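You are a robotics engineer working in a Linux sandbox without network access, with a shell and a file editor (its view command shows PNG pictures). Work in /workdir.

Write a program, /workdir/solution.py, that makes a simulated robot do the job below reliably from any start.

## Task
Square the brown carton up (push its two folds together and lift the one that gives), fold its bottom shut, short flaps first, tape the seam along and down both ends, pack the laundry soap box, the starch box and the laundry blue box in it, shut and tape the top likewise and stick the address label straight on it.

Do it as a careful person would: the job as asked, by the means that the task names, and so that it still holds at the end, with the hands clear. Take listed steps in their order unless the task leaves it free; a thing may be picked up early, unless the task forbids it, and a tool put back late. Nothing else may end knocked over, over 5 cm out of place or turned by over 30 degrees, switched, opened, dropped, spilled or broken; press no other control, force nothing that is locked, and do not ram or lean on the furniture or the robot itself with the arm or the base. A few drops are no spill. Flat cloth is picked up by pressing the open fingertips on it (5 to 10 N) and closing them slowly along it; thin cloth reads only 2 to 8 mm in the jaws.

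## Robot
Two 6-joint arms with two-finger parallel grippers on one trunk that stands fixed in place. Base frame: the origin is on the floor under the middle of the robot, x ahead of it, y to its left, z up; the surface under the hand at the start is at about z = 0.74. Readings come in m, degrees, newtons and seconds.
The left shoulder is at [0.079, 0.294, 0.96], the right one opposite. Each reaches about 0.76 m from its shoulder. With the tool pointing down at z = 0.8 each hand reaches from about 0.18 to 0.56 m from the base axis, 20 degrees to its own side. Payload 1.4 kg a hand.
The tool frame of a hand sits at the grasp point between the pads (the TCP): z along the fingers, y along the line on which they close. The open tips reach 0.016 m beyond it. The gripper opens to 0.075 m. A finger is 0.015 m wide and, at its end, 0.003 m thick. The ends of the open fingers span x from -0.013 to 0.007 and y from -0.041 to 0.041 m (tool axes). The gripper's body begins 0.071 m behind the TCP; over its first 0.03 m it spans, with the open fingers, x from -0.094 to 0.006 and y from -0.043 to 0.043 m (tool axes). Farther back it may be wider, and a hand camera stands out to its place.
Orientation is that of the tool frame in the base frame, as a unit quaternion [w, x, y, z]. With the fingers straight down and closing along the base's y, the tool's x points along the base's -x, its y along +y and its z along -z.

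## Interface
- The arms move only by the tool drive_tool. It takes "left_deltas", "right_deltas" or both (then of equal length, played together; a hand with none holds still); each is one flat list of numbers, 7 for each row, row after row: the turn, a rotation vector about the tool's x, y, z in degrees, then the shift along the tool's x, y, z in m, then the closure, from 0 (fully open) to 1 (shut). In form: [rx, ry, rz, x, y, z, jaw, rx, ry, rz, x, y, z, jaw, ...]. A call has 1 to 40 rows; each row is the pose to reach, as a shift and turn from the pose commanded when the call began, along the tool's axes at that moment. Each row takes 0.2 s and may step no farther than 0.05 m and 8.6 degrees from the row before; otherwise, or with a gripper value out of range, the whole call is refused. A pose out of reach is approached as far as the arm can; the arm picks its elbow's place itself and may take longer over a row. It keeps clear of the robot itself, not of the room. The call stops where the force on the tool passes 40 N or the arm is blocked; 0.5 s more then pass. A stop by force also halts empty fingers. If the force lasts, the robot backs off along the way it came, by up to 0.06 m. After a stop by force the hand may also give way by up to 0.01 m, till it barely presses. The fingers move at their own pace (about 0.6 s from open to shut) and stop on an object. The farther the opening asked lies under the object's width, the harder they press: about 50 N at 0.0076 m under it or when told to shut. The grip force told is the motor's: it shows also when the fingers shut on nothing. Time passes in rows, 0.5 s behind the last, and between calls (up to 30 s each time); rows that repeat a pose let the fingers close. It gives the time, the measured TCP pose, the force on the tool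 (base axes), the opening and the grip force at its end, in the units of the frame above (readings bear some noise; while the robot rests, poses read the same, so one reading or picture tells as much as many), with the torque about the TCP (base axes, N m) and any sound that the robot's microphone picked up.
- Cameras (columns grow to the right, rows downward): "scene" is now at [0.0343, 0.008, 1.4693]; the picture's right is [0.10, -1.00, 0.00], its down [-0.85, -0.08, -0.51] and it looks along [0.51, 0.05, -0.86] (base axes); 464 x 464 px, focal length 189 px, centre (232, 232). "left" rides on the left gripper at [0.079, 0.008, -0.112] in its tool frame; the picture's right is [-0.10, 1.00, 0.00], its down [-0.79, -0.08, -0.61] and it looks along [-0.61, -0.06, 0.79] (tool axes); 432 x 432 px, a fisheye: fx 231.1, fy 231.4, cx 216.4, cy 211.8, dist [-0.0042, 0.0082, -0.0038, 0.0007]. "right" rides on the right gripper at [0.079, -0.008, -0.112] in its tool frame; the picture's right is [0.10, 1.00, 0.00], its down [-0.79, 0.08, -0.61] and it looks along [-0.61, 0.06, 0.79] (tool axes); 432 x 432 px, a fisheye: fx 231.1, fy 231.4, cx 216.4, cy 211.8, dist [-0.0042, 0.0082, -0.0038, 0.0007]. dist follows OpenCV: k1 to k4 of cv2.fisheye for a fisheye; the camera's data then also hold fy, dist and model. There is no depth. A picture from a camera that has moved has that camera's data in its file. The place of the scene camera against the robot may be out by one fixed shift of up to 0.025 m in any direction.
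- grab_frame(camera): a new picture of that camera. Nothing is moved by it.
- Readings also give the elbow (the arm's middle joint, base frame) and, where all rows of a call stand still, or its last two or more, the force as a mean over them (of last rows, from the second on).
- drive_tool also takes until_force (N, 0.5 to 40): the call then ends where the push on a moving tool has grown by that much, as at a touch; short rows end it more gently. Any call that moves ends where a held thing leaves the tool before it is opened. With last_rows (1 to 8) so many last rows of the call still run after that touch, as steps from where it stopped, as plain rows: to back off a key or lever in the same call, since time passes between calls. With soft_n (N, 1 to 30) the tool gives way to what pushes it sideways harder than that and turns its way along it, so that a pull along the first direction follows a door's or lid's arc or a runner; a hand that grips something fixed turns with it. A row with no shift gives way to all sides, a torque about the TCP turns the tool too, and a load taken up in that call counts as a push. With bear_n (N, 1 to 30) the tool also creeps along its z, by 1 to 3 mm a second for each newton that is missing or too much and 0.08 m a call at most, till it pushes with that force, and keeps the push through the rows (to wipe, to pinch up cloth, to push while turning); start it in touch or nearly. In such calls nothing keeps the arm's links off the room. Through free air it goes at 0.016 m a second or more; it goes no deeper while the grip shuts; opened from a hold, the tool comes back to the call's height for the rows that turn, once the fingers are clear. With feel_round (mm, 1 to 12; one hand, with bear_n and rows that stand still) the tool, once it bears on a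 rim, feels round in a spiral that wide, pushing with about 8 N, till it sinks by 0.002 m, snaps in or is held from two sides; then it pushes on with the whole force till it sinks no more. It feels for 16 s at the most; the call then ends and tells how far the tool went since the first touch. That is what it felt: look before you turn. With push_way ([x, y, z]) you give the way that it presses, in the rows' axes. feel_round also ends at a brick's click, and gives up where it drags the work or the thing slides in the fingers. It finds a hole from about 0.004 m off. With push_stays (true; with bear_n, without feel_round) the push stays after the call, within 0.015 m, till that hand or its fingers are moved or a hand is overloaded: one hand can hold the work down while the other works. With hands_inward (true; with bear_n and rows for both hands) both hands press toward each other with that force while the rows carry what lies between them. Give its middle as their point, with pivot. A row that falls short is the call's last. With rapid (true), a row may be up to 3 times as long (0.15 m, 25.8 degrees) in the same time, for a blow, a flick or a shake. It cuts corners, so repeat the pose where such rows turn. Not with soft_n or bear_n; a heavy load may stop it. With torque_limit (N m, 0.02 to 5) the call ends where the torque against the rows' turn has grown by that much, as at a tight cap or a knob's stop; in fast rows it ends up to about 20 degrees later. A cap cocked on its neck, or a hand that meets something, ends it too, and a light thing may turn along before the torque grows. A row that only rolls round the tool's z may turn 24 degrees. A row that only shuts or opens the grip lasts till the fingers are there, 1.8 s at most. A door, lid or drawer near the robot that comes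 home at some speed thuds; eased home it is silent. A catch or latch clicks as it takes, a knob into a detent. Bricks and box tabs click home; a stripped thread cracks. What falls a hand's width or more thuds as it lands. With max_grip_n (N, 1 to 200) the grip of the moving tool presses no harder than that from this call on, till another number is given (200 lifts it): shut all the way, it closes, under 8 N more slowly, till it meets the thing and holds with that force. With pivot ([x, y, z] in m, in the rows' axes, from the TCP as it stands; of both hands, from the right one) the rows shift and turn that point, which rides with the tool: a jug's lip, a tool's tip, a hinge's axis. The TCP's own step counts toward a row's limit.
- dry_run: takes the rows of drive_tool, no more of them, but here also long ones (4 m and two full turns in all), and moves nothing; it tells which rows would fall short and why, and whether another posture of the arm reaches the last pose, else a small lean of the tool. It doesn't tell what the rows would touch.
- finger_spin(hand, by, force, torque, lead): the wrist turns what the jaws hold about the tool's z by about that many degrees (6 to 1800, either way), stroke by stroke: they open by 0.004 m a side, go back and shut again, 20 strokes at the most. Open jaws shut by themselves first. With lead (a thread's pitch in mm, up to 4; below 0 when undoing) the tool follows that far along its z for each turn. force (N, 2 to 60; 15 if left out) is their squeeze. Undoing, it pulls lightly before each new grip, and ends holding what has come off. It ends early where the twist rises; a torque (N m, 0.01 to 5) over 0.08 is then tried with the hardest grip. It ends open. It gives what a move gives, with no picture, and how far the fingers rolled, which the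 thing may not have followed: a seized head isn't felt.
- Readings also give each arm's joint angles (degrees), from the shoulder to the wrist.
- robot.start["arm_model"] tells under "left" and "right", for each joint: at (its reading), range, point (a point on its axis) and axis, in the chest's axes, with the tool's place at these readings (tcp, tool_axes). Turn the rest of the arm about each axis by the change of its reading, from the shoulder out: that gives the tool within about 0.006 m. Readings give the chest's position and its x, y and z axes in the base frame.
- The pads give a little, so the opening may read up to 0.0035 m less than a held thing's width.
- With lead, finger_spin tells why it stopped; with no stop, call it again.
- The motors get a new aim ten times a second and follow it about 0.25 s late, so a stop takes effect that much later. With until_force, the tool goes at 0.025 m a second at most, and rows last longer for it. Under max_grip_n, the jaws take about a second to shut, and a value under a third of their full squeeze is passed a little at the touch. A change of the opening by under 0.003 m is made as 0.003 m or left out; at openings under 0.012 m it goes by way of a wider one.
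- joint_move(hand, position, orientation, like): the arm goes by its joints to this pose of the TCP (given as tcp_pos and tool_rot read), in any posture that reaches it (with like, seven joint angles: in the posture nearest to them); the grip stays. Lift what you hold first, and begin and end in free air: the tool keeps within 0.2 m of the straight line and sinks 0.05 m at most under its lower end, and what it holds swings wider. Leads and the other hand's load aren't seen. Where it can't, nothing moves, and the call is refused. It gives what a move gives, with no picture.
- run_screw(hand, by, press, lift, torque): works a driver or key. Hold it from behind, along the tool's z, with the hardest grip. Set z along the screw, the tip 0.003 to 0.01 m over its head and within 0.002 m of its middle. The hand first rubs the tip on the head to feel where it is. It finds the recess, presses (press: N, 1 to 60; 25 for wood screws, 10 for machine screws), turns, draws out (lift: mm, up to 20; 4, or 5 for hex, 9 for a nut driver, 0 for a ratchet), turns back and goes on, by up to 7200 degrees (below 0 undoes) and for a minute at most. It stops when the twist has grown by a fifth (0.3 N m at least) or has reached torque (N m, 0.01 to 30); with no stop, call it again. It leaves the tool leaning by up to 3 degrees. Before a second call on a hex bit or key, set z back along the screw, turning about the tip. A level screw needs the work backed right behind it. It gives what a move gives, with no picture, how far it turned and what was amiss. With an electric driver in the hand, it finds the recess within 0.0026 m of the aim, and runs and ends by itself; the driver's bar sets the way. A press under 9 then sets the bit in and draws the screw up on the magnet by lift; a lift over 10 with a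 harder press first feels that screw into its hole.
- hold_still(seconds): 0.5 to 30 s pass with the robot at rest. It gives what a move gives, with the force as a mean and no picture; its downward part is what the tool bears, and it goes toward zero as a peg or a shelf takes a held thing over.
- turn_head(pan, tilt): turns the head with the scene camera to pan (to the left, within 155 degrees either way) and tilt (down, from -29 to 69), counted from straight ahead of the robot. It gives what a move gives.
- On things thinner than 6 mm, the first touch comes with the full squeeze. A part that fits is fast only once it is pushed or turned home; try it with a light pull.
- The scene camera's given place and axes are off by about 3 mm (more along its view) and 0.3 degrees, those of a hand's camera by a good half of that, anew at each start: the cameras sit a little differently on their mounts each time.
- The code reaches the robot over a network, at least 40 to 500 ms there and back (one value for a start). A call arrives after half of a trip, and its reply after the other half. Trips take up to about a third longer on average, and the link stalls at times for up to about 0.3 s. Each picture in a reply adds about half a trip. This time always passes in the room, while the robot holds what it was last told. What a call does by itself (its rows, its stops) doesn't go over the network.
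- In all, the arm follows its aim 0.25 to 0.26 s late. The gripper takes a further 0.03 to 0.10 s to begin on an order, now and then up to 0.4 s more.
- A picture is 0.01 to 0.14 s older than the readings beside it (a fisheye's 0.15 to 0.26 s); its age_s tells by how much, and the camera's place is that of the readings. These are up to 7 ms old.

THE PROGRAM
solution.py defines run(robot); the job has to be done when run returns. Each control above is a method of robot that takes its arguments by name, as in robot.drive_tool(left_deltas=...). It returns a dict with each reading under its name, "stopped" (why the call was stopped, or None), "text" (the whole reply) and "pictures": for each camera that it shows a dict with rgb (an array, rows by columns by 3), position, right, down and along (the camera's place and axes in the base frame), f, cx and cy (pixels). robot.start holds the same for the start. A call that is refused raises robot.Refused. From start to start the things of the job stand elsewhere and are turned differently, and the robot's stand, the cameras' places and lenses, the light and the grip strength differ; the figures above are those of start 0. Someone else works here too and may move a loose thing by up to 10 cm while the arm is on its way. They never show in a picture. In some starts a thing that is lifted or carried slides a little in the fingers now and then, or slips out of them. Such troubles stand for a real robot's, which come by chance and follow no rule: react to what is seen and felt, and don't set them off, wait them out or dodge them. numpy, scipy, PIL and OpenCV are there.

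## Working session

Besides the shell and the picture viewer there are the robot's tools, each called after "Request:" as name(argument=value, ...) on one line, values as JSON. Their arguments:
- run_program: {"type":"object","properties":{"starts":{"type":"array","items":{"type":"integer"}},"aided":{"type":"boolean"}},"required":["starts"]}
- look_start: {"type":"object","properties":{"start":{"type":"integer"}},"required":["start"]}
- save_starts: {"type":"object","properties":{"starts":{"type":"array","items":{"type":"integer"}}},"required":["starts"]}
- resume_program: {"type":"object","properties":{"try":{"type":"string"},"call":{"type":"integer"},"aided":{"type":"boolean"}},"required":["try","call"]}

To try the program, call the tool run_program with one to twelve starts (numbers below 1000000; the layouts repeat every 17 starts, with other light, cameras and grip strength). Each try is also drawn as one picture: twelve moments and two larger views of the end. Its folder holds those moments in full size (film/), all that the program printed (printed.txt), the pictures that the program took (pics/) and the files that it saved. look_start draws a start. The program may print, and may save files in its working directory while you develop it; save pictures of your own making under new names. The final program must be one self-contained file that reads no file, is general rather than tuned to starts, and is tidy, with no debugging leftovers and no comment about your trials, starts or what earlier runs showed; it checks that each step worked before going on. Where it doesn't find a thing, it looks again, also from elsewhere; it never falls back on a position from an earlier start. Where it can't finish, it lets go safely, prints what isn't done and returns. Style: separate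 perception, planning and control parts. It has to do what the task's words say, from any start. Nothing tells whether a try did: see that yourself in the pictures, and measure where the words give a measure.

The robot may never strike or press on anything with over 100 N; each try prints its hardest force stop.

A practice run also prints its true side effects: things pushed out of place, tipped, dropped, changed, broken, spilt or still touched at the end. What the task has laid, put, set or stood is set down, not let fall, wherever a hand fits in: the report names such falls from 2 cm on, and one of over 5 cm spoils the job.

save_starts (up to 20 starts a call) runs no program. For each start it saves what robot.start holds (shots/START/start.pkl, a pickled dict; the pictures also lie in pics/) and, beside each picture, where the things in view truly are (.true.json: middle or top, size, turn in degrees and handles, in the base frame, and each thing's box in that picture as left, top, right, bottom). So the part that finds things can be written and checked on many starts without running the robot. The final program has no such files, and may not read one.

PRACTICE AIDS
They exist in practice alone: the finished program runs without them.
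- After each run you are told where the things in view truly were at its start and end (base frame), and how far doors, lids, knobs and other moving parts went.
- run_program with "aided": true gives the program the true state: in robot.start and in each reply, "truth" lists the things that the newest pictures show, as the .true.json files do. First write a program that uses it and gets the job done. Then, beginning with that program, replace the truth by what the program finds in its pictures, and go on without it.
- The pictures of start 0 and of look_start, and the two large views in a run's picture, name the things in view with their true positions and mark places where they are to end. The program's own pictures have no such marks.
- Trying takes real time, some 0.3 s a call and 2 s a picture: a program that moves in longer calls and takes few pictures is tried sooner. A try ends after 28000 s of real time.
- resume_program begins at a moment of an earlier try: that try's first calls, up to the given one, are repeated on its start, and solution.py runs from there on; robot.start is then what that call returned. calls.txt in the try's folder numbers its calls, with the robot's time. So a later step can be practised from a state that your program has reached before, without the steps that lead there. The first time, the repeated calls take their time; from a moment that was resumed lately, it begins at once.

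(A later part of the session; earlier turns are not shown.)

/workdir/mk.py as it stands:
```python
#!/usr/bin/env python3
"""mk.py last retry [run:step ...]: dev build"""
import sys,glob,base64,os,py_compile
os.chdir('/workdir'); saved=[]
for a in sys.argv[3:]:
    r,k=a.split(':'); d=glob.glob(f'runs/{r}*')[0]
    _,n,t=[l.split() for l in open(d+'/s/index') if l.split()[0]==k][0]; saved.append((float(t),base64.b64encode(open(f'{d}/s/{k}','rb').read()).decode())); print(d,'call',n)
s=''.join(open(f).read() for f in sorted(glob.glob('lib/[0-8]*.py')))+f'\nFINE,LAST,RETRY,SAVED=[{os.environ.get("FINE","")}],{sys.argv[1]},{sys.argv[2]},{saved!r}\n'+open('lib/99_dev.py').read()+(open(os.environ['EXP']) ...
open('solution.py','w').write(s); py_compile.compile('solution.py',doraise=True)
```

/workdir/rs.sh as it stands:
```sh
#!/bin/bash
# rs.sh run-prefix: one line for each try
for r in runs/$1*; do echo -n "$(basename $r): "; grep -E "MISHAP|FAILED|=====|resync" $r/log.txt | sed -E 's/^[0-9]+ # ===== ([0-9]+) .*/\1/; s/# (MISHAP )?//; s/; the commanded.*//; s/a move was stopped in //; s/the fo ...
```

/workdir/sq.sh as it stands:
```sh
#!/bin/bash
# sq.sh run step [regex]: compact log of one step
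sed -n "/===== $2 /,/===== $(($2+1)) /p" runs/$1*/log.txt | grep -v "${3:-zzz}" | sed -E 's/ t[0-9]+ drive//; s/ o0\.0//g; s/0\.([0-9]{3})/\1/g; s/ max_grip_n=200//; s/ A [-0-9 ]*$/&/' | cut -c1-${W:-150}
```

```bash
cd /workdir; ./mk.py 30 1; cat lib/70_job.py
```

```text
# ============================================================================
# The job
# ============================================================================

HEAD_POSES = ((-10, 50), (-40, 52), (25, 52), (-10, 66))
OVERBEND = 137   # the carton is pushed so far past square that it springs back to square
SQUARE_ENOUGH = 70   # from here on the folded flaps pull it square
FOLD_FORCE = ((2.5, 7), (3.5, 11), (5, 15), (7, 18), (10, 18), (15, 16), (21, 12.5), (30, 9), (45, 8.5))   # the carton's angle and the push
BOX_GRIP = 25
TRIES = 5

# The way of the gun's roller in the seam's frame: x, z, the gun's lean, and the push along x and z
TAPE_ON = ((0.135, -0.04, 12, 0, 0), (0.128, -0.04, 11, 0, 0), (0.116, -0.04, 10, -4, 0), (0.116, -0.04, 10, -7, 0), (0.116, -0.026, 10, -7, 0),
           (0.116, -0.012, 10, -6, 0), (0.116, 0, 10, -3, 0), (0.114, 0.018, 11, -1, 0), (0.102, 0.018, 12, 0, 0), (0.09, 0.016, 13, 0, 0),
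           (0.085, 0.012, 13, 0, -5), (0.07, 0.012, 15, 0, -8), (0.05, 0.012, 17, 0, -10), (0.025, 0.012, 19, 0, -10))
TAPE_ALONG = ((0, 0.012, 25, 0, -10), (-0.025, 0.012, 30, 0, -10), (-0.048, 0.012, 35, 0, -10), (-0.066, 0.012, 40, 0, -9), (-0.08, 0.012, 44, 0, -7),
              (-0.09, 0.012, 47, 0, -5))
TAPE_DOWN = ((-0.098, 0.012, 50, 0, -3), (-0.106, 0.013, 53, 0, -1), (-0.116, 0.01, 56, 0, 0), (-0.121, 0, 57, 0, 0), (-0.119, -0.008, 57, 1, 0),
             (-0.116, -0.01, 57, 4, 0), (-0.116, -0.025, 56, 5, 0), (-0.116, -0.04, 55, 5, 0), (-0.116, -0.055, 53, 5, 0))
TAPE_CUT = ((-0.116, -0.06, 48, 5, 0), (-0.117, -0.06, 42, 5, 0), (-0.12, -0.06, 36, 6, 0), (-0.123, -0.06, 30, 6, 0))


class Job:
    def __init__(self, robot):
        self.scene = Scene(robot.start)
        self.hands = Hands(robot, self.scene)
        self.gun_home = self.gun_rest = self.work_pose = None

    # ---- Looking ----

    def park(self, *arms):
        for arm in sorted(arms, key=lambda arm: -arm.side * arm.pose.p[1]):
            pose = Pose((0.12, 0.52 * arm.side, 1.0), pointing(60 * arm.side, 0))
            if arm.pose.gap(pose)[0] > 0.04:
                self.hands.travel(arm, pose)

    def close_view(self, arms, target, azimuth, elevation, distance):
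        """A view of a point through the camera of one of the arms, and that arm."""
        choice = plan_view(self.scene, arms, target, azimuth, elevation, distance)
        self.park(*(other for other in self.scene.arms if other is not choice.arm))
        self.hands.travel(choice.arm, choice.plan, 0)
        return self.hands.picture(choice.arm), choice.arm

    def look_inside(self):
        scene = self.scene
        scene.note_contents(*self.close_view(scene.arms, scene.carton.pose.p, yaw_of(seam_of(scene.carton, TOP).x) + 180, 82, 0.3))

    def survey(self, wanted, fallen=False):
        """Finds things afresh with the arms out of the way; for those that are not seen the head turns and the hands go to look."""
        scene, hands = self.scene, self.hands
        self.park(*scene.arms)
        for pan, tilt in HEAD_POSES:
            hands.call("turn_head", pan=pan, tilt=tilt)
            wanted = scene.discover(hands.picture(), None, wanted, fallen)
            if not wanted:
                break
        hands.call("turn_head", pan=HEAD_POSES[0][0], tilt=HEAD_POSES[0][1])
        wanted = [thing for thing in wanted if thing is not scene.leaflet]
        if wanted and scene.carton.found and scene.carton.upper_end() == TOP:
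            self.look_inside()
            wanted = [thing for thing in wanted if thing not in scene.boxes or not thing.packed]
        for y in (0.1, -0.2, 0.4, -0.5):
            if wanted:
                wanted = scene.discover(*self.close_view(scene.arms, vec(0.45, y, TABLE_Z), 180, 75, 0.42), wanted, fallen)
        if wanted:
            raise Failed("can't find the " + " and the ".join(thing.name for thing in wanted), wanted[0])

    def sight(self, thing, arm=None, doubt=0.005):
        """Looks at a thing through an arm's camera or the scene camera, and makes sure that it is where it should be."""
        for scale in (1, 2.5):
            self.scene.belief.loosen(thing, scale * (0.7 * GRIPPED if thing.holder else RESTING * doubt))
            count, share = self.hands.look(arm)[thing]
            if count >= 10 and share >= 0.45:
                return
        raise Failed(f"the {thing.name} is not where it should be", thing)

    # ---- Mishaps ----

    def let_go(self, arm):
        """Puts down what a hand still holds, and takes the hand away."""
        scene, hands = self.scene, self.hands
        for thing in scene.held_by(arm):
            if arm.opening > 0.012:
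                hands.travel(arm, thing.rest.shifted(0.06 * Z) * thing.local.inv())
                self.lower(thing, thing.rest, 0.02)
            else:
                scene.put(thing, thing.rest, 0.01)
                thing.found = False
        if hands.jaw[arm] < arm.opening - 0.001:
            hands.grip(arm, arm.opening + 0.015)
            hands.move(arm, arm.pose.backed(0.055), until_force=20)
        for away in (arm.pose.backed(0.04), arm.pose.backed(0.04).shifted(0.06 * Z)):
            try:
                return self.park(arm)
            except Failed:
                hands.move(arm, away, until_force=20)
        self.park(arm)

    def recover(self, doubted):
        """Frees the hands and makes out how things now lie, above all the one in doubt."""
        scene = self.scene
        self.hands.wait(1)
        for arm in sorted(scene.arms, key=lambda arm: len(scene.held_by(arm))):
            self.let_go(arm)
        for thing in scene.things():
            scene.belief.loosen(thing, RESTING * 0.003)
        seen = self.hands.look()
        loose = [thing for thing in scene.marks if thing is not scene.leaflet and not (thing in scene.boxes and thing.packed)]
        scene.guesses = {thing: [] for thing in loose if thing is doubted}
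        strays = [thing for thing in loose if not thing.found or (seen[thing][1] < 0.5 and (seen[thing][0] > 15 or thing is doubted))]
        if strays:
            self.survey(strays, fallen=True)
        for thing in [thing for thing in scene.guesses if thing.found]:
            count, share = scene.reconsider(*self.close_view(scene.arms, thing.pose.p, 180, 60, 0.34 if thing is scene.carton else 0.24), thing)
            if count < 10 or share < 0.4:
                thing.found = False
                raise Failed(f"can't make out how the {thing.name} lies", thing)
        self.park(*scene.arms)

    def attempt(self, step):
        mishap = None
        for _ in range(TRIES):
            try:
                if mishap:
                    self.recover(mishap.thing or self.scene.carton)
                return step()
            except Failed as failure:
                print(f"Mishap: {failure}")
                SPY.say('MISHAP', failure)  # DEV
                mishap = failure
        raise mishap

    # ---- Taking and putting ----

    def take(self, arm, thing, grip, width, force):
        hands = self.hands
        hands.travel(arm, (thing.pose * grip).backed(0.07), min(width + 0.03, FULL_OPENING))
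        self.sight(thing, arm, 0.012)
        hands.move(arm, (thing.pose * grip).backed(0.035), speed=0.12)
        self.sight(thing, arm)
        hands.settle({arm: (thing.pose * grip).backed(0.03)}, 0.003)
        hands.move(arm, thing.pose * grip)
        hands.settle({arm: thing.pose * grip}, 0.003)
        hands.grip(arm, 0, force)
        if abs(arm.opening - width) > 0.005:
            raise Failed(f"the hand has not got hold of the {thing.name}", thing)
        self.scene.hold(thing, arm)
        hands.move(arm, arm.pose.shifted(0.06 * Z))
        self.sight(thing, arm)

    def lower(self, thing, pose, clearance):
        """Sets a held thing down at `pose` from above, and lets go of it."""
        arm, hands = thing.holder, self.hands
        grip = thing.local.inv()
        hands.move(arm, pose.shifted(0.012 * Z) * grip)
        hands.settle({arm: pose.shifted(0.012 * Z) * grip}, 0.003)
        hands.touch(arm, pose.shifted(-0.008 * Z) * grip)
        self.scene.put(thing, pose, 0.005)
        hands.grip(arm, arm.opening + clearance)
        hands.move(arm, (pose * grip).backed(0.07), speed=0.12)

    def set_down(self, thing, pose):
        arm = thing.holder
        self.hands.travel(arm, pose.shifted(0.05 * Z) * thing.local.inv())
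        self.sight(thing, arm)
        self.lower(thing, pose, 0.025)
        self.sight(thing, arm)

    def feel_table(self, poses, level):
        """Sets shut fingertips on the table below {arm: pose}; returns how far over `level` each seems to stand there."""
        def height(pose):
            return pose(TIP_CORNERS)[:, 2].min() - level

        poses = {arm: pose.shifted(-height(pose) * Z) for arm, pose in poses.items()}
        self.hands.settle({arm: pose.shifted(0.005 * Z) for arm, pose in poses.items()}, 0.002)
        for arm, pose in poses.items():
            self.hands.touch(arm, pose.shifted(-0.007 * Z))
        heights = {arm: np.clip(height(arm.pose), -0.004, 0.004) for arm in poses}
        self.hands.follow({arm: [pose.shifted((heights[arm] + 0.006) * Z)] for arm, pose in poses.items()})
        return heights

    def pinch_flap(self, arm):
        if self.hands.jaw[arm] > 0:
            self.hands.grip(arm, 0)
        if not 0.0012 < arm.opening < 0.008:
            raise Failed("the hand has not got hold of the flap")

    def move_gun(self, goals):
        gun = self.scene.gun
        choice = plan_gun_move(self.scene, goals)
        grip, goal = choice.plan
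        self.take(choice.arm, gun, grip, HANDLE.size[1], FULL_GRIP)
        self.gun_home = self.gun_home or gun.rest
        self.set_down(gun, goal)

    # ---- The steps ----

    def find_things(self):
        self.survey(list(self.scene.marks))

    def ready_gun(self):
        """The gun goes to a place beside the work, turned so that it can be taken the right way round for taping."""
        self.move_gun(gun_rests(self.scene))
        self.gun_rest = self.scene.gun.pose

    def square(self):
        scene, hands, carton = self.scene, self.hands, self.scene.carton
        left, right = scene.arms
        if carton.square > SQUARE_ENOUGH:
            return
        *choices, shift = plan_squaring(scene, OVERBEND)
        at, ground = {choice.arm: choice.plan for choice in choices}, dict.fromkeys(scene.arms, 0.0)
        start = FLAT if carton.square < 10 else carton.square

        def stop(arm, angle, force, up=0.0, down=0.0):
            """The left finger stays low till the carton gives; the right one closes the gap to it."""
            low = at[left](angle, 0.002, ground[left] + np.interp(angle, (15, 28, 75, 90), (0.0005, 0.009, 0.009, 0.003)))
            high = at[right](angle, -0.006, ground[right] + up)
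            way = unit(low[1] - high[1])
            if arm is left:
                return Stop(low[0], loads=[(-min(force, 18) * way * (1, 1, 0) - force / 4 * (angle < 12) * Z, low[1])])
            return Stop(high[0], loads=[(force * way - down * Z, high[1])])

        def push(*stages):
            """Returns how far apart the fingertips then are."""
            hands.follow({arm: [stop(arm, *stage) for stage in stages] for arm in scene.arms}, speed=0.06, spin=15)
            SPY.say('push', stages[-1], *(np.round(1000 * (arm.pose(TIP) - at[arm](stages[-1][0])[0](TIP)) @ carton.pose.R) for arm in scene.arms))  # DEV
            return norm(left.pose(TIP) - right.pose(TIP))

        def open_up(effort, up):
            """Pushes the folds of the flat carton together; tells whether it has given."""
            hands.follow({arm: [at[arm](FLAT, 0.012, 0.012)[0]] for arm in scene.arms})
            for arm in scene.arms:
                self.sight(carton, arm, 0.003)
            ground.update(self.feel_table({arm: at[arm](FLAT, 0.012)[0] for arm in scene.arms}, carton.pose.p[2] - carton.height))
            hands.settle({left: at[left](FLAT, 0.004, ground[left] + 0.003)[0], right: at[right](FLAT, 0.006, ground[right] + up)[0]}, 0.0012)
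            span = push((FLAT, 0, up), (FLAT, 4, up))
            stages = [(angle, effort * force, up) for angle, force in FOLD_FORCE]
            if span - push(*stages[:3]) < 0.015 and span - push(*stages[3:5]) < 0.03 and span - push(*stages[5:]) > 0.012:
                return True
            push((20, 5, up), (FLAT, 5, up + 0.004), (FLAT, 0, up + 0.004))
            hands.follow({arm: [at[arm](FLAT, 0.008, 0.012)[0]] for arm in scene.arms})
            return False

        def bend(angle, down):
            return stop(right, angle, max(0, 3 - abs(angle - 92) / 10), 0, down)

        for arm in scene.arms:
            hands.travel(arm, at[arm](start, 0.015, 0.045)[0], 0)
            self.sight(carton, arm, 0.012)
        if start > FLAT:
            hands.settle({arm: at[arm](start, 0.015, 0.009 * (arm is left))[0] for arm in scene.arms}, 0.002)
            push((start, 0), (start, 5))
        elif not any(open_up(*tactic) for tactic in ((1.0, 0.002), (1.15, 0.0), (1.25, 0.004))):
            raise Failed("the carton doesn't open")
        push(*((angle, force) for angle, force in ((45, 8.5), (60, 8.5), (75, 8), (85, 6), (90, 5)) if angle > start))
        hands.move(right, bend(92, 8), speed=0.05, spin=12)
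        hands.move(left, at[left](90, 0.02, 0.01)[0], at[left](90, 0.04, 0.04)[0])
        bends = [bend(angle, np.interp(angle, (100, 140), (8, 4))) for angle in np.linspace(100, OVERBEND, 6)]
        returns = [bend(angle, 2) for angle in np.linspace(OVERBEND - 10, 95, 5)]
        returns += [at[right](88, -0.002)[0], at[right](80, 0.04, 0.03)[0]]
        scene.put(carton, carton.pose * Pose(shift + 0.005 * X), 0.008)
        scene.expect(SQUARE, 92, 4)
        self.park(left)
        hands.move(right, *bends, speed=0.07, spin=12)
        hands.move(right, *returns, speed=0.07, spin=12)
        scene.expect(SQUARE, 80, 7)
        self.sight(carton, None, 0.01)
        if carton.square < SQUARE_ENOUGH:
            raise Failed("the carton is not square")

    def stand_up(self, end):
        """Stands the lying carton up at the place of work, with that end up."""
        scene, hands, carton = self.scene, self.hands, self.scene.carton
        if carton.upper_end() == end:
            return
        self.square()
        choice = plan_work_place(scene, end, plan_turn)
        arm, turn, wall = choice.arm, choice.plan, upper_wall(carton)
        self.park(*(other for other in scene.arms if other is not arm))
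        hands.travel(arm, turn.entry(-0.02)[0], FULL_OPENING)
        self.sight(carton, arm, 0.012)
        hands.settle({arm: turn.entry(-0.015)[0]}, 0.004)
        hands.move(arm, turn.entry(0.04)[0])
        hands.move(arm, Stop(turn.entry(0.04)[1], 0.02), speed=0.04)
        self.pinch_flap(arm)
        self.work_pose = turn.goal
        hands.move(arm, *turn.poses[:-1], turn.poses[-1].shifted(0.012 * Z), speed=0.1)
        hands.touch(arm, turn.poses[-1].shifted(-0.005 * Z))
< truncated lines 292-295 >
...rm, 0.03)
        hands.move(arm, turn.poses[-1].backed(0.06), speed=0.12)
        self.park(arm)
        self.sight(carton)

    def fold_short(self, end, wall):
        scene, hands, carton = self.scene, self.hands, self.scene.carton
        choice = plan_stroke(scene, end, wall)
        arm, at = choice.arm, choice.plan
        self.park(*(other for other in scene.arms if other is not arm))
        angles = [angle for angle in STROKE[:None if end == BOTTOM else -2] if angle > carton.angle(end, wall) - 15]
        hands.travel(arm, at(angles[0])[0].shifted(0.025 * Z), 0)
        self.sight(carton, arm, 0.01)
        hands.settle({arm: at(angles[0])[0].shifted(0.015 * Z)}, 0.003)
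        hands.move(arm, *(Stop(pose, loads=[load]) for pose, load in map(at, angles)), speed=0.06, spin=20)
        hands.move(arm, *(at(angle)[0].shifted(up * Z) for angle, up in ((90, 0.005), (60, 0.02), (50, 0.06))), speed=0.1)
        scene.expect(carton.slot(end, wall), 70, 10)
        scene.reshape(np.clip(carton.square, 87, 93), 3 if end == BOTTOM else 0.5)
        self.sight(carton, arm, 0.015)
        if carton.angle(end, wall) < 55:
            raise Failed("a short flap has not stayed folded")

    def take_flap(self, at, end, wall):
        """The left hand pinches a long flap; returns the flap's angle."""
        hands, carton, left = self.hands, self.scene.carton, self.scene.left
        hands.travel(left, at(carton.angle(end, wall)).backed(0.05), 0.04)
        self.sight(carton, left, 0.01)
        angle = carton.angle(end, wall)
        hands.settle({left: at(angle).backed(0.035)}, 0.003)
        hands.move(left, at(angle))
        hands.settle({left: at(angle)}, 0.002)
        self.pinch_flap(left)
        return angle

    def bend_flap(self, at, end, wall, angles, down):
        """The pinching hand folds a long flap, and presses down so that the carton doesn't tip."""
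        carton, stops = self.scene.carton, []
        for angle in angles:
            flap = carton.pose * carton.flap(end, wall, angle)
            force = flap.y * crease_moment(wall, angle) / 0.056
            stops.append(Stop(at(angle), loads=[(force, flap(0.056 * Z)), (-force, flap.p), (-down * (0.1 + angle / 80) * Z, (flap.p + at(angle).p) / 2)]))
        self.hands.move(self.scene.left, *stops, spin=25)
        self.pinch_flap(self.scene.left)
        self.scene.expect(carton.slot(end, wall), angles[-1], 3)

    def fold_long(self, end):
        """The first long flap is folded over the held short ones and then held down while the second is folded."""
        scene, hands, carton = self.scene, self.hands, self.scene.carton
        left, right = scene.arms
        first, second = long_walls(carton)
        first_pinch, second_pinch, holding, pressing = plan_long_flaps(scene, end)

        def pressed(angle):
            pose, point = pressing.plan(angle)
            return Stop(pose, loads=[(-crease_moment(first, angle) / (0.05 * sin(angle)) * Z, point)])

        self.park(right)
        at = first_pinch.plan
        start = self.take_flap(at, end, first)
        if start < HALF_SHUT - 10:
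            hands.travel(right, holding.plan(0.09), FULL_OPENING)
            self.sight(carton, right)
            hands.move(right, holding.plan(0.04))
            hands.settle({right: holding.plan(0.035)}, 0.002)
            hands.move(right, *(Stop(holding.plan(up), loads=[(-force * Z, holding.plan(up)(TIP))]) for up, force in ((0.015, 3), (0, 9))), speed=0.05)
            self.bend_flap(at, end, first, np.linspace(start, HALF_SHUT, 4)[1:], 4)
            hands.move(right, holding.plan(0.02), holding.plan(0.09))
        last = first_pinch.values["last"]
        self.bend_flap(at, end, first, np.linspace(max(start, HALF_SHUT), last, 4)[1:], 4)
        for wall in SHORT_WALLS:
            scene.expect(carton.slot(end, wall), 88, 3)
        hands.travel(right, pressing.plan(last, 0.035)[0], 0)
        self.sight(carton, right)
        hands.settle({right: pressing.plan(last, 0.015)[0]}, 0.003)
        hands.move(right, pressed(last), speed=0.05)
        hands.move(left, Stop(at(last), 0.012), at(last).backed(0.05))
        hands.move(right, pressed(89), speed=0.05)
        scene.expect(carton.slot(end, first), 88, 3)
        at = second_pinch.plan
        start = self.take_flap(at, end, second)
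        self.bend_flap(at, end, second, [*np.linspace(start, second_pinch.values["last"], 6)[1:], 60, HALF_SHUT], 2)
        hands.move(right, *(pressing.plan(angle, up)[0] for angle, up in ((75, 0), (55, 0.003), (HALF_SHUT, 0.04))))
        way = [carton.pose.toward(self.work_pose, t) * carton.pose.inv() * at(HALF_SHUT) for t in (0.25, 0.5, 0.75, 1)]
        hands.move(left, *way, spin=20)
        hands.grip(left, 0.02)
        hands.move(left, way[-1].backed(0.05), speed=0.12)
        scene.put(carton, self.work_pose, 0.006)
        for wall, angle in ((first, 43), (second, 37)):
            scene.expect(carton.slot(end, wall), angle, 7)
        self.sight(carton, left)
        if min(carton.angle(end, wall) for wall in LONG_WALLS) < 22:
            raise Failed("a long flap has not stayed folded")

    def press_seam(self, end):
        scene, hands, carton = self.scene, self.hands, self.scene.carton
        left, at = scene.left, plan_pincer(scene, end).plan
        hands.travel(left, at(0, 0.035)[0], FULL_OPENING)
        self.sight(carton, left, 0.01)
        hands.settle({left: at(0, 0.02)[0]}, 0.002)
        stops = []
        for progress in np.linspace(0, 1, 6):
            pose, point, opening = at(progress)
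            stops.append(Stop(pose, opening, [(-24 * progress * Z, point)]))
        hands.move(left, *stops, speed=0.04)
        for wall in range(4):
            scene.expect(carton.slot(end, wall), 90, 2)
        scene.reshape(90, 1)
        self.sight(carton, left, 0.004)

    def roll(self, end, way, fix):
        """Takes the gun's roller along a way. `fix` is the shift that keeps it on that way where it doesn't press."""
        scene, hands, gun = self.scene, self.hands, self.scene.gun
        for x, z, lean, *push in way:
            seam, force = seam_of(scene.carton, end), vec(push[0], 0, push[1])
            pose = gun_at(seam, x, z, lean).shifted(seam.R @ fix)
            with suppress(Failed):
                hands.move(scene.right, Stop(pose * gun.local.inv(), loads=[(seam.R @ force, pose(ROLLER))]), speed=0.04, spin=20)
            if scene.right.opening < 0.012:
                raise Failed("the tape gun has slipped out of the hand", gun)
            if "snap" in hands.heard:
                return True
            scene.belief.loosen(gun, 0.15 * GRIPPED)
            hands.look(scene.right)
            error = vec(x, 0, z) - seam_of(scene.carton, end).inv()(gun.pose(ROLLER))
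            free = (np.abs(force) < 2.5) | (X * error * force > 0)
            fix[:] = np.clip(fix + 0.6 * error * free, -0.02, 0.02)
            SPY.roller((x, z, lean), scene, end, fix)  # DEV
        return False

    def lay_tape(self, end):
        scene, hands, carton, gun = self.scene, self.hands, self.scene.carton, self.scene.gun
        left, right = scene.arms
        if right.margin(gun.pose * TAPING_GRIP, (gun.pose * TAPING_GRIP).backed(0.07)) < 2:
            self.ready_gun()
        self.take(right, gun, TAPING_GRIP, HANDLE.size[1], FULL_GRIP)
        self.press_seam(end)
        hands.travel(right, gun_at(seam_of(carton, end), *GUN_KEYS[0]).shifted(0.02 * seam_of(carton, end).x) * gun.local.inv())
        self.sight(gun, right)
        fix = np.zeros(3)
        self.roll(end, TAPE_ON, fix)
        hands.move(left, left.pose.shifted(0.03 * Z), left.pose.shifted(0.03 * Z).backed(0.04))
        anchor = plan_anchor(scene, end).plan
        hands.travel(left, anchor.shifted(0.03 * Z), 0)
        hands.move(left, anchor, Stop(anchor, loads=[(-14 * Z, anchor(TIP))]), speed=0.04)
        if not self.roll(end, TAPE_ALONG + TAPE_DOWN + TAPE_CUT, fix):
            raise Failed("the tape has not been cut")
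        carton.taped.add(end)
        away = gun.pose.shifted(-0.03 * seam_of(carton, end).x)
        hands.move(right, away * gun.local.inv())
        hands.move(left, anchor.shifted(0.012 * Z))
        self.park(left)
        self.set_down(gun, self.gun_rest)

    def tape(self, end):
        scene, carton = self.scene, self.scene.carton
        if end not in carton.taped:
            self.lay_tape(end)
        for wall in LONG_WALLS:
            scene.expect(carton.slot(end, wall), 87, 10)
        self.sight(carton, None, 0.01)
        if min(carton.angle(end, wall) for wall in LONG_WALLS) < 75:
            carton.taped.remove(end)
            raise Failed("the tape doesn't hold the flaps")
        for wall in range(4):
            scene.expect(carton.slot(end, wall), 90, 0.3)
        for arm in scene.arms:
            seam = seam_of(carton, end)
            scene.absorb(*self.close_view([arm], seam(vec(-arm.side * LENGTH / 2, 0, -0.02)), yaw_of(-arm.side * seam.x), 35, 0.2))
        self.park(*scene.arms)

    def lay_over(self):
        """Lays the carton with its taped bottom up on a side."""
        scene, hands, carton = self.scene, self.hands, self.scene.carton
        if carton.upper_end() != BOTTOM:
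            return
        way, choices = plan_squeeze(scene)
        at = {choice.arm: choice.plan for choice in choices}
        for arm in scene.arms:
            hands.travel(arm, at[arm](0, 0.03), 0)
            self.sight(carton, arm, 0.008)
        way[0], last = carton.pose, len(way) - 1
        hands.settle({arm: at[arm](0, 0.012) for arm in at}, 0.002)

        def held(arm, index):
            tip = at[arm](index)(TIP)
            return Stop(at[arm](index), loads=[(9 * unit(at[arm](index, -0.01)(TIP) - tip) + 0.4 * Z, tip)])

        hands.follow({arm: [at[arm](0), held(arm, 0)] for arm in at}, speed=0.04)
        hands.follow({arm: [held(arm, index) for index in range(1, last + 1)] for arm in at}, speed=0.06, spin=20)
        hands.follow({arm: [at[arm](last), at[arm](last, 0.03)] for arm in at}, speed=0.05)
        scene.put(carton, way[last], 0.012)
        self.park(*scene.arms)
        self.sight(carton)

    def hand_on(self, box):
        choice = plan_handing_on(self.scene, box)
        self.park(*(other for other in self.scene.arms if other is not choice.arm))
        self.take(choice.arm, box, choice.plan.grip, choice.plan.width, BOX_GRIP)
        self.set_down(box, choice.plan.goal())

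    def pack(self, box):
        scene, hands, carton = self.scene, self.hands, self.scene.carton
        if box.packed:
            return
        choice = plan_packing(scene, box, box.pose, scene.arms)
        if choice.cost > 22:
            self.hand_on(box)
            choice = need(plan_packing(scene, box, box.pose, scene.arms), f"pack the {box.name}")
        arm, carry = choice.arm, choice.plan

        def at(t):
            return carry.above().toward(carry.goal(), t) * grip

        self.park(*(other for other in scene.arms if other is not arm))
        self.take(arm, box, carry.grip, carry.width, BOX_GRIP)
        hands.travel(arm, carry.above() * box.local.inv())
        self.sight(carton, arm, 0.01)
        grip = box.local.inv()
        hands.move(arm, at(0.25), at(0.5), speed=0.1)
        self.sight(box, arm)
        grip = box.local.inv()
        hands.settle({arm: at(0.5)}, 0.002)
        hands.move(arm, at(0.75), at(1), speed=0.06)
        hands.grip(arm, arm.opening + 0.008)
        scene.put(box, Pose((*box.pose.p[:2], TABLE_Z + 2 * CARD + box.height), rot(Z, yaw_of(box.pose.x))), 0.005)
        hands.move(arm, *map(at, (0.75, 0.5, 0.25, 0)), speed=0.12)
        box.found = False
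        scene.note_contents(hands.picture(arm), arm)
        if not box.packed:
            raise Failed(f"the {box.name} is not in the carton", box)

    def stick_label(self):
        scene, hands, carton, feeder = self.scene, self.hands, self.scene.carton, self.scene.feeder
        left, right = scene.arms
        grip = plan_label(scene).plan

        def taking(*shift):
            return feeder.pose * LABEL.pose * Pose(shift) * grip

        def laying(*shift):
            return label_place(carton) * Pose(shift) * grip

        self.park(right)
        hands.travel(left, taking(0, -0.04, 0), 0.026)
        self.sight(feeder, left, 0.012)
        hands.settle({left: taking(0, -0.025, 0)}, 0.002)
        self.sight(feeder, left, 0.002)
        hands.move(left, taking(0, 0, 0), speed=0.04)
        hands.settle({left: taking(0, 0, 0)}, 0.0015)
        hands.grip(left, 0)
        hands.move(left, *(taking(0, y, z) for y, z in ((-0.005, 0.01), (-0.02, 0.03), (-0.05, 0.06), (-0.03, 0.14))), speed=0.03)
        hands.look(left)
        hands.travel(left, laying(0, 0.008, 0.08))
        self.sight(carton, left, 0.008)
        hands.settle({left: laying(0, 0.008, 0.07)}, 0.0015)
        hands.move(left, *(laying(0, y, z) for y, z in ((0.007, 0.045), (0.003, 0.025), (0, 0.01), (0, 0))), speed=0.03)
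        spots = [(cost, label_place(carton)(vec(0, y, 0))) for cost, y in ranked(1.0, 0.025, 0.04, 0.01)]
        press = plan_touch(scene, right, spots, left.body()).plan
        hands.travel(right, press.shifted(0.03 * Z), 0)
        hands.move(right, press, Stop(press, loads=[(-7 * Z, press(TIP))]), speed=0.04)
        hands.move(left, Stop(laying(0, 0, 0.004), 0.014), speed=0.01)
        hands.move(left, laying(0, -0.03, 0.004), laying(0, -0.05, 0.05), speed=0.04)
        self.park(left)
        dabs = []
        for x, y in ((0, 0), (-0.022, -0.04), (0.022, -0.04), (0.022, 0.04), (-0.022, 0.04)):
            dab = tip_on(label_place(carton)(vec(x, y, 0)), press.R)
            dabs += [dab.shifted(0.02 * Z), Stop(dab, loads=[(-6 * Z, dab(TIP))]), dab.shifted(0.02 * Z)]
        hands.move(right, press.shifted(0.02 * Z), *dabs)
        hands.move(right, right.pose.shifted(0.06 * Z))
        hands.look(right)

    def put_gun_back(self):
        self.move_gun([(0, self.gun_home)])
        self.park(*self.scene.arms)

    def steps(self):
        def shutting(end, name):
            return [*((f"fold a short flap of the {name}", partial(self.fold_short, end, wall)) for wall in SHORT_WALLS),
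                    (f"fold the long flaps of the {name}", partial(self.fold_long, end)), (f"tape the {name}", partial(self.tape, end))]

        return [("find the things", self.find_things), ("get the tape gun ready", self.ready_gun), ("square the carton up", self.square),
                ("stand the carton bottom up", partial(self.stand_up, BOTTOM)), *shutting(BOTTOM, "bottom"),
                ("lay the carton over", self.lay_over), ("stand the carton top up", partial(self.stand_up, TOP)),
                *((f"pack the {box.name}", partial(self.pack, box)) for box in self.scene.boxes), *shutting(TOP, "top"),
                ("stick the label on", self.stick_label), ("put the tape gun back", self.put_gun_back)]
```

Request:
run_program(starts=[0,1,4,5], aided=true)

```text
start 0: the program ran to its end; ended at 241 s after 96 calls; force stops 0; side effects: none; picture: runs/086_start0/film.png
truly, at the start (base frame, m): brown carton middle [0.445, -0.088, 0.742], turned -88.0 degrees; laundry soap box middle [0.358, 0.17, 0.755], turned -145.0 degrees; brown carton inside top [0.403, -0.09, 0.813], turned -88.0 degrees; starch box middle [0.535, 0.088, 0.758], turned -168.0 degrees; laundry blue box middle [0.346, 0.267, 0.757], turned 44.0 degrees; address label middle [0.499, 0.217, 0.815], turned -71.0 degrees; brown carton left bottom flap middle [0.364, -0.061, 0.748], turned to 0.0 degrees (shut 90.0, open 0.0); label feeder middle [0.523, 0.225, 0.777], turned -71.0 degrees; brown carton front bottom flap middle [0.361, -0.092, 0.742], turned to 0.0 degrees (shut 90.0, open 0.0); brown carton left wall middle [0.444, -0.058, 0.748], turned to 2.0 degrees (shut 90.0, open 0.0); brown carton back bottom flap middle [0.366, -0.231, 0.751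], turned to 0.0 degrees (shut 90.0, open 0.0); brown carton back wall middle [0.45, -0.228, 0.751], turned to 178.0 degrees (shut 90.0, open 0.0); brown carton left top flap middle [0.524, -0.055, 0.748], turned to 0.0 degrees (shut 90.0, open 0.0); brown carton front top flap middle [0.529, -0.085, 0.742], turned to 0.0 degrees (shut 90.0, open 0.0); brown carton back top flap middle [0.534, -0.225, 0.751], turned to 0.0 degrees (shut 90.0, open 0.0)
truly, at the end (base frame, m): brown carton middle [0.433, -0.122, 0.859], turned -28.0 degrees; laundry soap box middle [0.358, 0.17, 0.755], turned -145.0 degrees; brown carton inside top [0.467, -0.059, 0.901], turned -28.0 degrees; starch box middle [0.535, 0.088, 0.758], turned -168.0 degrees; laundry blue box middle [0.346, 0.267, 0.757], turned 44.0 degrees; address label middle [0.499, 0.217, 0.815], turned -71.0 degrees
truly, parts that move: brown carton left bottom flap turns from 90 (shut) to 0 (open) degrees: 0 at the start, 0 to 0 on the way, 0 at the end; brown carton front bottom flap turns from 90 (shut) to 0 (open) degrees: 0 at the start, 0 to 0.1 on the way, 0.1 at the end; brown carton left wall turns from 90 (shut) to 0 (open) degrees: 2 at the start, 2 to 135 on the way, 77.2 at the end; brown carton back bottom flap turns from 90 (shut) to 0 (open) degrees: 0 at the start, -18.3 to 0 on the way, -6.2 at the end; brown carton back wall turns from 90 (shut) to 0 (open) degrees: 178 at the start, 45 to 178 on the way, 102.8 at the end; brown carton left top flap turns from 90 (shut) to 0 (open) degrees: 0 at the start, 0 to 0 on the way, 0 at the end; brown carton front top flap turns from 90 (shut) to 0 (open) degrees: 0 at the start, 0 to 1.5 on the way, 1.5 at the end; brown carton back top flap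 turns from 90 (shut) to 0 (open) degrees: 0 at the start, 0 to 0.1 on the way, 0.1 at the end
Mishap: the carton is not where it should be
Mishap: a hand could not get to where it was to go
Mishap: no hand can fold a short flap
Mishap: no hand can fold a short flap
Mishap: no hand can fold a short flap
Mishap: no hand can fold a short flap
Mishap: no hand can fold a short flap
FAILED 4 fold a short flap of the bottom no hand can fold a short flap

start 1: the program ran to its end; ended at 569 s after 231 calls; force stops 1, the hardest at 40 N; side effects: none; picture: runs/086_start1/film.png
truly, at the start (base frame, m): laundry soap box middle [0.372, 0.26, 0.755], turned -2.0 degrees; brown carton inside top [0.504, -0.099, 0.813], turned -122.0 degrees; starch box middle [0.349, -0.026, 0.758], turned 8.0 degrees; laundry blue box middle [0.432, 0.166, 0.757], turned -160.0 degrees; address label middle [0.57, 0.127, 0.815], turned -57.0 degrees; brown carton back bottom flap middle [0.394, -0.195, 0.751], turned to 0.0 degrees (shut 90.0, open 0.0); brown carton back wall middle [0.465, -0.24, 0.751], turned to 178.0 degrees (shut 90.0, open 0.0); brown carton front bottom flap middle [0.469, -0.077, 0.742], turned to 0.0 degrees (shut 90.0, open 0.0); brown carton left bottom flap middle [0.488, -0.054, 0.748], turned to 0.0 degrees (shut 90.0, open 0.0); brown carton left wall middle [0.556, -0.096, 0.748], turned to 2.0 degrees (shut 90.0, open 0.0); label feeder middle [0.592, 0.142, 0.777], turned -57.0 degrees; brown carton back top flap middle [0.536, -0.285, 0.751], turned to 0.0 degrees (shut 90.0, open 0.0); brown carton left top flap middle [0.623, -0.139, 0.748], turned to 0.0 degrees (shut 90.0, open 0.0); blue tape gun middle [0.488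, -0.453, 0.769], turned 5.0 degrees
truly, at the end (base frame, m): brown carton middle [0.5, -0.186, 0.859], turned 118.0 degrees; laundry soap box middle [0.372, 0.26, 0.755], turned -2.0 degrees; brown carton inside top [0.437, -0.22, 0.901], turned 118.0 degrees; starch box middle [0.349, -0.026, 0.758], turned 8.0 degrees; laundry blue box middle [0.432, 0.166, 0.757], turned -160.0 degrees; address label middle [0.57, 0.127, 0.815], turned -57.0 degrees; brown carton left bottom flap middle [0.468, -0.275, 0.904], turned to 88.7 degrees (shut 90.0, open 0.0); brown carton left wall middle [0.483, -0.307, 0.859], turned to 87.3 degrees (shut 90.0, open 0.0); brown carton back bottom flap middle [0.395, -0.235, 0.929], turned to 51.4 degrees (shut 90.0, open 0.0); brown carton back wall middle [0.371, -0.248, 0.859], turned to 92.7 degrees (shut 90.0, open 0.0); brown carton left top flap middle [0.483, -0.307, 0.779], turned to 0.0 degrees (shut 90.0, open 0.0); brown carton front bottom flap middle [0.475, -0.2, 0.929], turned to 53.1 degrees (shut 90.0, open 0.0); brown carton back top flap middle [0.371, -0.248, 0.775], turned to -0.0 degrees (shut 90.0, open 0.0); blue tape gun middle [0.564, -0.713, 0.767], turned 37.0 degrees; brown carton right bottom flap middle [0.403, -0.159, 0.904], turned to 88.6 degrees (shut 90.0, open 0.0); brown carton right wall middle [0.387, -0.127, 0.859], turned to 87.3 degrees (shut 90.0, open 0.0)
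truly, parts that move: brown carton back bottom flap turns from 90 (shut) to 0 (open) degrees: 0 at the start, -18.3 to 90.3 on the way, 51.4 at the end; brown carton back wall turns from 90 (shut) to 0 (open) degrees: 178 at the start, 45 to 178 on the way, 92.7 at the end; brown carton front bottom flap turns from 90 (shut) to 0 (open) degrees: 0 at the start, -1.4 to 90.4 on the way, 53.1 at the end; brown carton left bottom flap turns from 90 (shut) to 0 (open) degrees: 0 at the start, 0 to 142.3 on the way, 88.7 at the end; brown carton left wall turns from 90 (shut) to 0 (open) degrees: 2 at the start, 2 to 135 on the way, 87.3 at the end; brown carton back top flap turns from 90 (shut) to 0 (open) degrees: 0 at the start, -0.5 to 2.4 on the way, -0 at the end; brown carton left top flap turns from 90 (shut) to 0 (open) degrees: 0 at the start, 0 to 0 on the way, 0 at the end; brown carton right top flap turns from 90 (shut) to 0 (open) degrees: -0 at the start, -0 to -0 on the way, -0 at the end
Mishap: a move was stopped in row 10 (left hand): the force on the tool passed its limit at 40 N (the readings are from after the stop); the commanded pose is now the measured one
Mishap: a move was stopped in row 4 (right hand): the held thing left the tool; the commanded pose is now the measured one
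Mishap: can't make out how the tape gun lies
Mishap: can't find the tape gun
Mishap: can't find the tape gun
Mishap: can't find the tape gun
FAILED 7 tape the bottom can't find the tape gun

start 4: the program ran to its end; ended at 1213 s after 560 calls; force stops 1, the hardest at 42 N; side effects: order gun is still touched; picture: runs/086_start4/film.png
truly, at the start (base frame, m): brown carton middle [0.47, -0.187, 0.742], turned -85.0 degrees; laundry soap box middle [0.387, 0.256, 0.755], turned -7.0 degrees; brown carton inside top [0.428, -0.191, 0.813], turned -85.0 degrees; starch box middle [0.484, 0.056, 0.758], turned 106.0 degrees; laundry blue box middle [0.477, -0.032, 0.757], turned 16.0 degrees; address label middle [0.588, 0.15, 0.815], turned -97.0 degrees; brown carton left bottom flap middle [0.388, -0.165, 0.748], turned to 0.0 degrees (shut 90.0, open 0.0); brown carton front bottom flap middle [0.387, -0.195, 0.742], turned to 0.0 degrees (shut 90.0, open 0.0); brown carton left wall middle [0.467, -0.157, 0.748], turned to 2.0 degrees (shut 90.0, open 0.0); brown carton back bottom flap middle [0.4, -0.334, 0.751], turned to 0.0 degrees (shut 90.0, open 0.0); brown carton left top flap middle [0.547, -0.149, 0.748], turned to 0.0 degrees (shut 90.0, open 0.0); brown carton back wall middle [0.484, -0.326, 0.751], turned to 178.0 degrees (shut 90.0, open 0.0); brown carton front top flap middle [0.554, -0.179, 0.742], turned to 0.0 degrees (shut 90.0, open 0.0); brown carton back top flap middle [0.567, -0.318, 0.751], turned to 0.0 degrees (shut 90.0, open 0.0)
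truly, at the end (base frame, m): starch box middle [0.501, -0.32, 0.765], turned 131.0 degrees; address label middle [0.588, 0.15, 0.815], turned -97.0 degrees; blue tape gun middle [0.459, -0.632, 0.814], turned 30.0 degrees; brown carton right wall middle [0.512, -0.383, 0.79], turned to 89.9 degrees (shut 90.0, open 0.0); brown carton back wall middle [0.392, -0.351, 0.79], turned to 90.1 degrees (shut 90.0, open 0.0); brown carton right top flap middle [0.49, -0.356, 0.836], turned to 86.9 degrees (shut 90.0, open 0.0); brown carton right bottom flap middle [0.49, -0.356, 0.745], turned to 89.7 degrees (shut 90.0, open 0.0); brown carton back top flap middle [0.413, -0.333, 0.86], turned to 51.7 degrees (shut 90.0, open 0.0); brown carton front top flap middle [0.48, -0.277, 0.86], turned to 52.2 degrees (shut 90.0, open 0.0); brown carton left top flap middle [0.404, -0.254, 0.836], turned to 86.9 degrees (shut 90.0, open 0.0)
truly, parts that move: brown carton left bottom flap turns from 90 (shut) to 0 (open) degrees: 0 at the start, 0 to 147 on the way, 89.7 at the end; brown carton front bottom flap turns from 90 (shut) to 0 (open) degrees: 0 at the start, -1.4 to 90.4 on the way, 90 at the end; brown carton left wall turns from 90 (shut) to 0 (open) degrees: 2 at the start, 2 to 135 on the way, 89.9 at the end; brown carton back bottom flap turns from 90 (shut) to 0 (open) degrees: 0 at the start, -10.9 to 90.4 on the way, 90 at the end; brown carton left top flap turns from 90 (shut) to 0 (open) degrees: 0 at the start, 0 to 131 on the way, 86.9 at the end; brown carton back wall turns from 90 (shut) to 0 (open) degrees: 178 at the start, 45 to 178 on the way, 90.1 at the end; brown carton front top flap turns from 90 (shut) to 0 (open) degrees: 0 at the start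, -19.7 to 90.4 on the way, 52.2 at the end; brown carton back top flap turns from 90 (shut) to 0 (open) degrees: 0 at the start, 0 to 90.4 on the way, 51.7 at the end
Mishap: no hand can bring the carton to a place of work
Mishap: the carton is not where it should be
Mishap: can't make out how the carton lies
Mishap: a hand could not get to where it was to go
Mishap: the carton is not where it should be
Mishap: the carton is not where it should be
Mishap: the carton is not where it should be
Mishap: a move was stopped in row 28 (left hand): the force on the tool passed its limit at 42 N (the readings are from after the stop); the commanded pose is now the measured one
Mishap: a hand could not get to where it was to go
FAILED 16 tape the top a hand could not get to where it was to go

start 5: the program ran to its end; ended at 975 s after 490 calls; force stops 0; side effects: none; picture: runs/086_start5/film.png
truly, at the start (base frame, m): brown carton middle [0.431, -0.103, 0.742], turned -56.0 degrees; laundry soap box middle [0.341, 0.11, 0.755], turned -89.0 degrees; brown carton inside top [0.396, -0.127, 0.813], turned -56.0 degrees; starch box middle [0.489, 0.152, 0.758], turned 89.0 degrees; laundry blue box middle [0.408, 0.132, 0.757], turned -81.0 degrees; address label middle [0.597, 0.08, 0.815], turned -90.0 degrees; brown carton left bottom flap middle [0.347, -0.123, 0.748], turned to 0.0 degrees (shut 90.0, open 0.0); brown carton front bottom flap middle [0.361, -0.15, 0.742], turned to 0.0 degrees (shut 90.0, open 0.0); brown carton left wall middle [0.414, -0.078, 0.748], turned to 2.0 degrees (shut 90.0, open 0.0); brown carton back bottom flap middle [0.438, -0.266, 0.751], turned to 0.0 degrees (shut 90.0, open 0.0); brown carton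 left top flap middle [0.481, -0.034, 0.748], turned to 0.0 degrees (shut 90.0, open 0.0); brown carton front top flap middle [0.5, -0.057, 0.742], turned to 0.0 degrees (shut 90.0, open 0.0); brown carton back wall middle [0.508, -0.22, 0.751], turned to 178.0 degrees (shut 90.0, open 0.0); brown carton back top flap middle [0.578, -0.173, 0.751], turned to 0.0 degrees (shut 90.0, open 0.0); label feeder middle [0.623, 0.08, 0.777], turned -90.0 degrees
truly, at the end (base frame, m): brown carton middle [0.548, -0.025, 0.79], turned -26.0 degrees; laundry soap box middle [0.482, -0.07, 0.762], turned 155.0 degrees; brown carton inside top [0.516, -0.089, 0.748], turned -26.0 degrees; starch box middle [0.489, 0.152, 0.758], turned 89.0 degrees; laundry blue box middle [0.408, 0.132, 0.757], turned -81.0 degrees; address label middle [0.597, 0.08, 0.815], turned -90.0 degrees
truly, parts that move: brown carton left bottom flap turns from 90 (shut) to 0 (open) degrees: 0 at the start, 0 to 144 on the way, 89.9 at the end; brown carton front bottom flap turns from 90 (shut) to 0 (open) degrees: 0 at the start, -1.5 to 90.4 on the way, 90.2 at the end; brown carton left wall turns from 90 (shut) to 0 (open) degrees: 2 at the start, 2 to 135 on the way, 87.2 at the end; brown carton back bottom flap turns from 90 (shut) to 0 (open) degrees: 0 at the start, -20.4 to 90.4 on the way, 90.1 at the end; brown carton left top flap turns from 90 (shut) to 0 (open) degrees: 0 at the start, 0 to 0 on the way, -0 at the end; brown carton front top flap turns from 90 (shut) to 0 (open) degrees: 0 at the start, -19.1 to 1.5 on the way, -6.4 at the end; brown carton back wall turns from 90 (shut) to 0 (open) degrees: 178 at the start, 45 to 178 on the way, 92.8 at the end; brown carton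 back top flap turns from 90 (shut) to 0 (open) degrees: 0 at the start, 0 to 2.5 on the way, 0.7 at the end
Mishap: the tape has not been cut
Mishap: the carton is not where it should be
Mishap: the carton is not where it should be
Mishap: a move was stopped in row 28 (right hand): the held thing left the tool; the commanded pose is now the measured one
Mishap: the carton is not where it should be
Mishap: a move was stopped in row 5 (right hand): the held thing left the tool; the commanded pose is now the measured one
Mishap: no hand can take the starch box
Mishap: no hand can take the starch box
Mishap: no hand can take the starch box
Mishap: no hand can take the starch box
Mishap: no hand can take the starch box
FAILED 11 pack the starch box no hand can take the starch box
```

```bash
cd /workdir; ./rs.sh 086; W=170 ./sq.sh 086_start0 4 | head -60
```

```text
086_start0: 0|1|2|3|46 resync right [-1.5  0.5  2.2 -2.8 -2.  -2.8]|59 the carton is not where it should be|65 resync right [ 2.4 -3.   5.7 -3.7  2.3 -0.2]|67 a hand could not get to where it was to go|69 resync right [-0.9 -0.4  5.7 -4.2 -4.2 -0.8]|71 resync right [ 0.4 -1.5  6.4 -5.5  4.4 -1.2]|73 resync right [ 0.3  0.3  4.  -4.1 -4.5  0.2]|4|73 no hand can fold a short flap|76 resync right [-0.1 -1.1  5.7 -5.7  3.7 -2. ]|78 resync right [ 1.1  1.   2.7 -3.5 -4.   0.8]|78 no hand can fold a short flap|81 resync right [-0.8 -1.3  4.3 -5.4  3.5 -2.4]|83 resync right [ 1.4  0.7  2.6 -3.1 -3.8  1.6]|83 no hand can fold a short flap|86 resync right [-1.7 -1.   3.1 -4.8  3.4 -2.5]|88 resync right [ 1.8  1.

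086_start1: 0|1|2|22 resync left [ 0.3 -1.2  2.2 -1.5 -0.2  0.1]|42 row 10 (left hand):  40 N |3|4|5|6|7|138 row 4 (right hand): the held thing left the tool|142 resync left [ -2.3 -23.2 -27.8  36.4  18.5   0.8]|145 resync left [ 2.2  1.7 -4.4  4.   3.2  2.9]|155 resync left [-3.3  1.4 -6.8  3.5 -4.1 -1.9]|157 resync left [ 1.9  0.1 -7.4  6.   5.2  2.5]|159 can't make out how the tape gun lies|172 resync left [-1.7  1.2 -5.9  4.  -4.3 -1.4]|174 resync left [ 1.  -0.  -7.3  6.   5.2  1.9]|182 can't find the tape gun|195 resync left [-0.7  1.1 -5.4  3.9 -3.9 -0.7]|197 resync left [ 0.4 -0.1 -6.7  5.9  5.   1.6]|205 can't find the tape gun|218 resync left [-0.7  1.4 -5.4  4.2 -3.7 -0.4]|220 resync left [-0

086_start4: 0|1|2|3|46 no hand can bring the carton to a place of work|48 resync right [-2.1  0.   2.9 -3.  -2.3 -1.7]|50 resync right [ 0.4 -1.4  3.1 -4.7  2.2 -2.1]|53 resync right [ -1.9   1.9   1.3 -10.4  -1.6  -6.6]|55 the carton is not where it should be|60 can't make out how the carton lies|84 resync right [-0.6  3.  -0.1 -6.1 -1.1 -3.3]|4|5|6|7|140 resync right [ 1.2  1.3 -2.2  0.7 -0.7  0.3]|149 resync left [-0.1  0.2 -1.8  0.8 -0.3 -0.2]|223 resync right [ 0.6  2.1 -2.7  2.3 -1.1  0.3]|231 resync right [-2.5  1.6 -0.2  0.1 -3.3 -3.7]|234 resync left [-0.2  0.6 -2.3  1.7  0.8 -0. ]|235 resync right [ 1.4 -0.8 -1.2  2.9 -3.  -2.2]|237 resync right [-2.1  1.1 -0.2  0.6 -2.9 -3.7]|8|238 resync lef

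086_start5: 0|1|2|3|47 resync right [-1.2  0.2  2.7 -3.1 -1.5 -1.4]|4|60 resync right [ 0.1 -1.9  3.6 -2.7  1.2 -0.9]|5|6|73 resync right [ 0.2  0.6  2.4 -4.2 -3.2 -0.1]|82 resync right [ 0.1 -1.3  2.4 -3.3  2.2 -1.4]|7|107 resync right [ 1.4  2.1 -6.5  0.3 -2.9  1.2]|110 resync right [ 1.   1.5 -2.   1.1 -3.1  1.6]|204 the tape has not been cut|207 resync right [ 0.5 -1.4  2.1 -1.2 -2.7  1.9]|228 the carton is not where it should be|237 resync right [-3.7 -1.3  6.8 -5.8 -5.  -3.1]|242 resync right [ 1.4  0.6 -5.4  0.5 -1.6 -0.6]|245 resync right [ 0.8  1.8 -3.2  1.4 -1.3 -0.5]|253 the carton is not where it should be|262 resync right [-3.9  1.7  2.4 -2.5 -4.5 -5.8]|267 resync right [ 1.6  1.6 -2.5 -0. 

73 # ===== 4 fold a short flap of the bottom real 230
73 # MISHAP no hand can fold a short flap
74 t164 hold_ seconds=1 
75 look scene carton 110/0.77 [-2 7 1] A 77 0 -5 1 3 0 0 0 0
75 # plan_view right c0.1 azimuth=180 elevation=60 distance=0.34 roll=45 aside=-22 (0s)
76 R26 R[331 -004 1.026 F 1 3 1] 
76 # resync right [-0.1 -1.1  5.7 -5.7  3.7 -2. ]
77 look right carton 213/0.87 [-2 6 1] A 77 0 -5 1 3 0 0 0 0
77 look right carton 210/0.87 [-2 6 1] A 77 0 -6 1 8 0 0 0 0
78 R27 R[092 -532 1.016 F 0 -0 2] 
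78 # resync right [ 1.1  1.   2.7 -3.5 -4.   0.8]
78 # MISHAP no hand can fold a short flap
79 t184 hold_ seconds=1 
80 look scene carton 104/0.76 [-2 7 1] A 77 0 -6 1 8 0 0 0 0
80 # plan_view right c0.1 azimuth=180 elevation=60 distance=0.34 roll=45 aside=-22 (0s)
81 R26 R[323 -002 1.015 F 1 3 2] 
81 # resync right [-0.8 -1.3  4.3 -5.4  3.5 -2.4]
82 look right carton 203/0.85 [-2 6 1] A 77 0 -6 0 8 0 0 0 0
82 look right carton 214/0.88 [-2 6 1] A 77 0 -6 0 0 0 0 0 0
83 R26 R[088 -533 1.014 F 0 -2 1] 
83 # resync right [ 1.4  0.7  2.6 -3.1 -3.8  1.6]
83 # MISHAP no hand can fold a short flap
84 t203 hold_ seconds=1 
85 look scene carton 110/0.81 [-2 7 1] A 77 0 -6 0 0 0 0 0 0
85 # plan_view right c0.1 azimuth=180 elevation=60 distance=0.34 roll=45 aside=-22 (0s)
86 R26 R[318 -003 1.013 F 1 3 1] 
86 # resync right [-1.7 -1.   3.1 -4.8  3.4 -2.5]
87 look right carton 184/0.88 [-2 6 1] A 77 0 -6 0 0 0 0 0 0
87 look right carton 214/0.88 [-2 6 1] A 77 0 -6 -1 0 0 0 0 0
88 R26 R[086 -532 1.010 F 1 -2 2] 
88 # resync right [ 1.8  1.   1.8 -2.7 -3.7  1.4]
88 # MISHAP no hand can fold a short flap
89 t222 hold_ seconds=1 
90 look scene carton 110/0.80 [-2 8 1] A 77 0 -6 0 0 0 0 0 0
90 # plan_view right c0.1 azimuth=180 elevation=60 distance=0.34 roll=45 aside=-22 (0s)
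91 R26 R[317 -003 1.011 F 2 3 0] 
91 # resync right [-1.9 -1.   2.7 -4.5  2.8 -2.7]
92 look right carton 218/0.89 [-2 6 1] A 77 0 -6 0 0 0 0 0 0
92 look right carton 218/0.89 [-2 6 1] A 77 0 -6 -1 0 0 0 0 0
93 R26 R[084 -533 1.011 F 0 1 -0] 
93 # resync right [ 2.2  1.   2.  -2.7 -3.9  1.8]
93 # MISHAP no hand can fold a short flap
93 # FAILED Failed('no hand can fold a short flap') 
```

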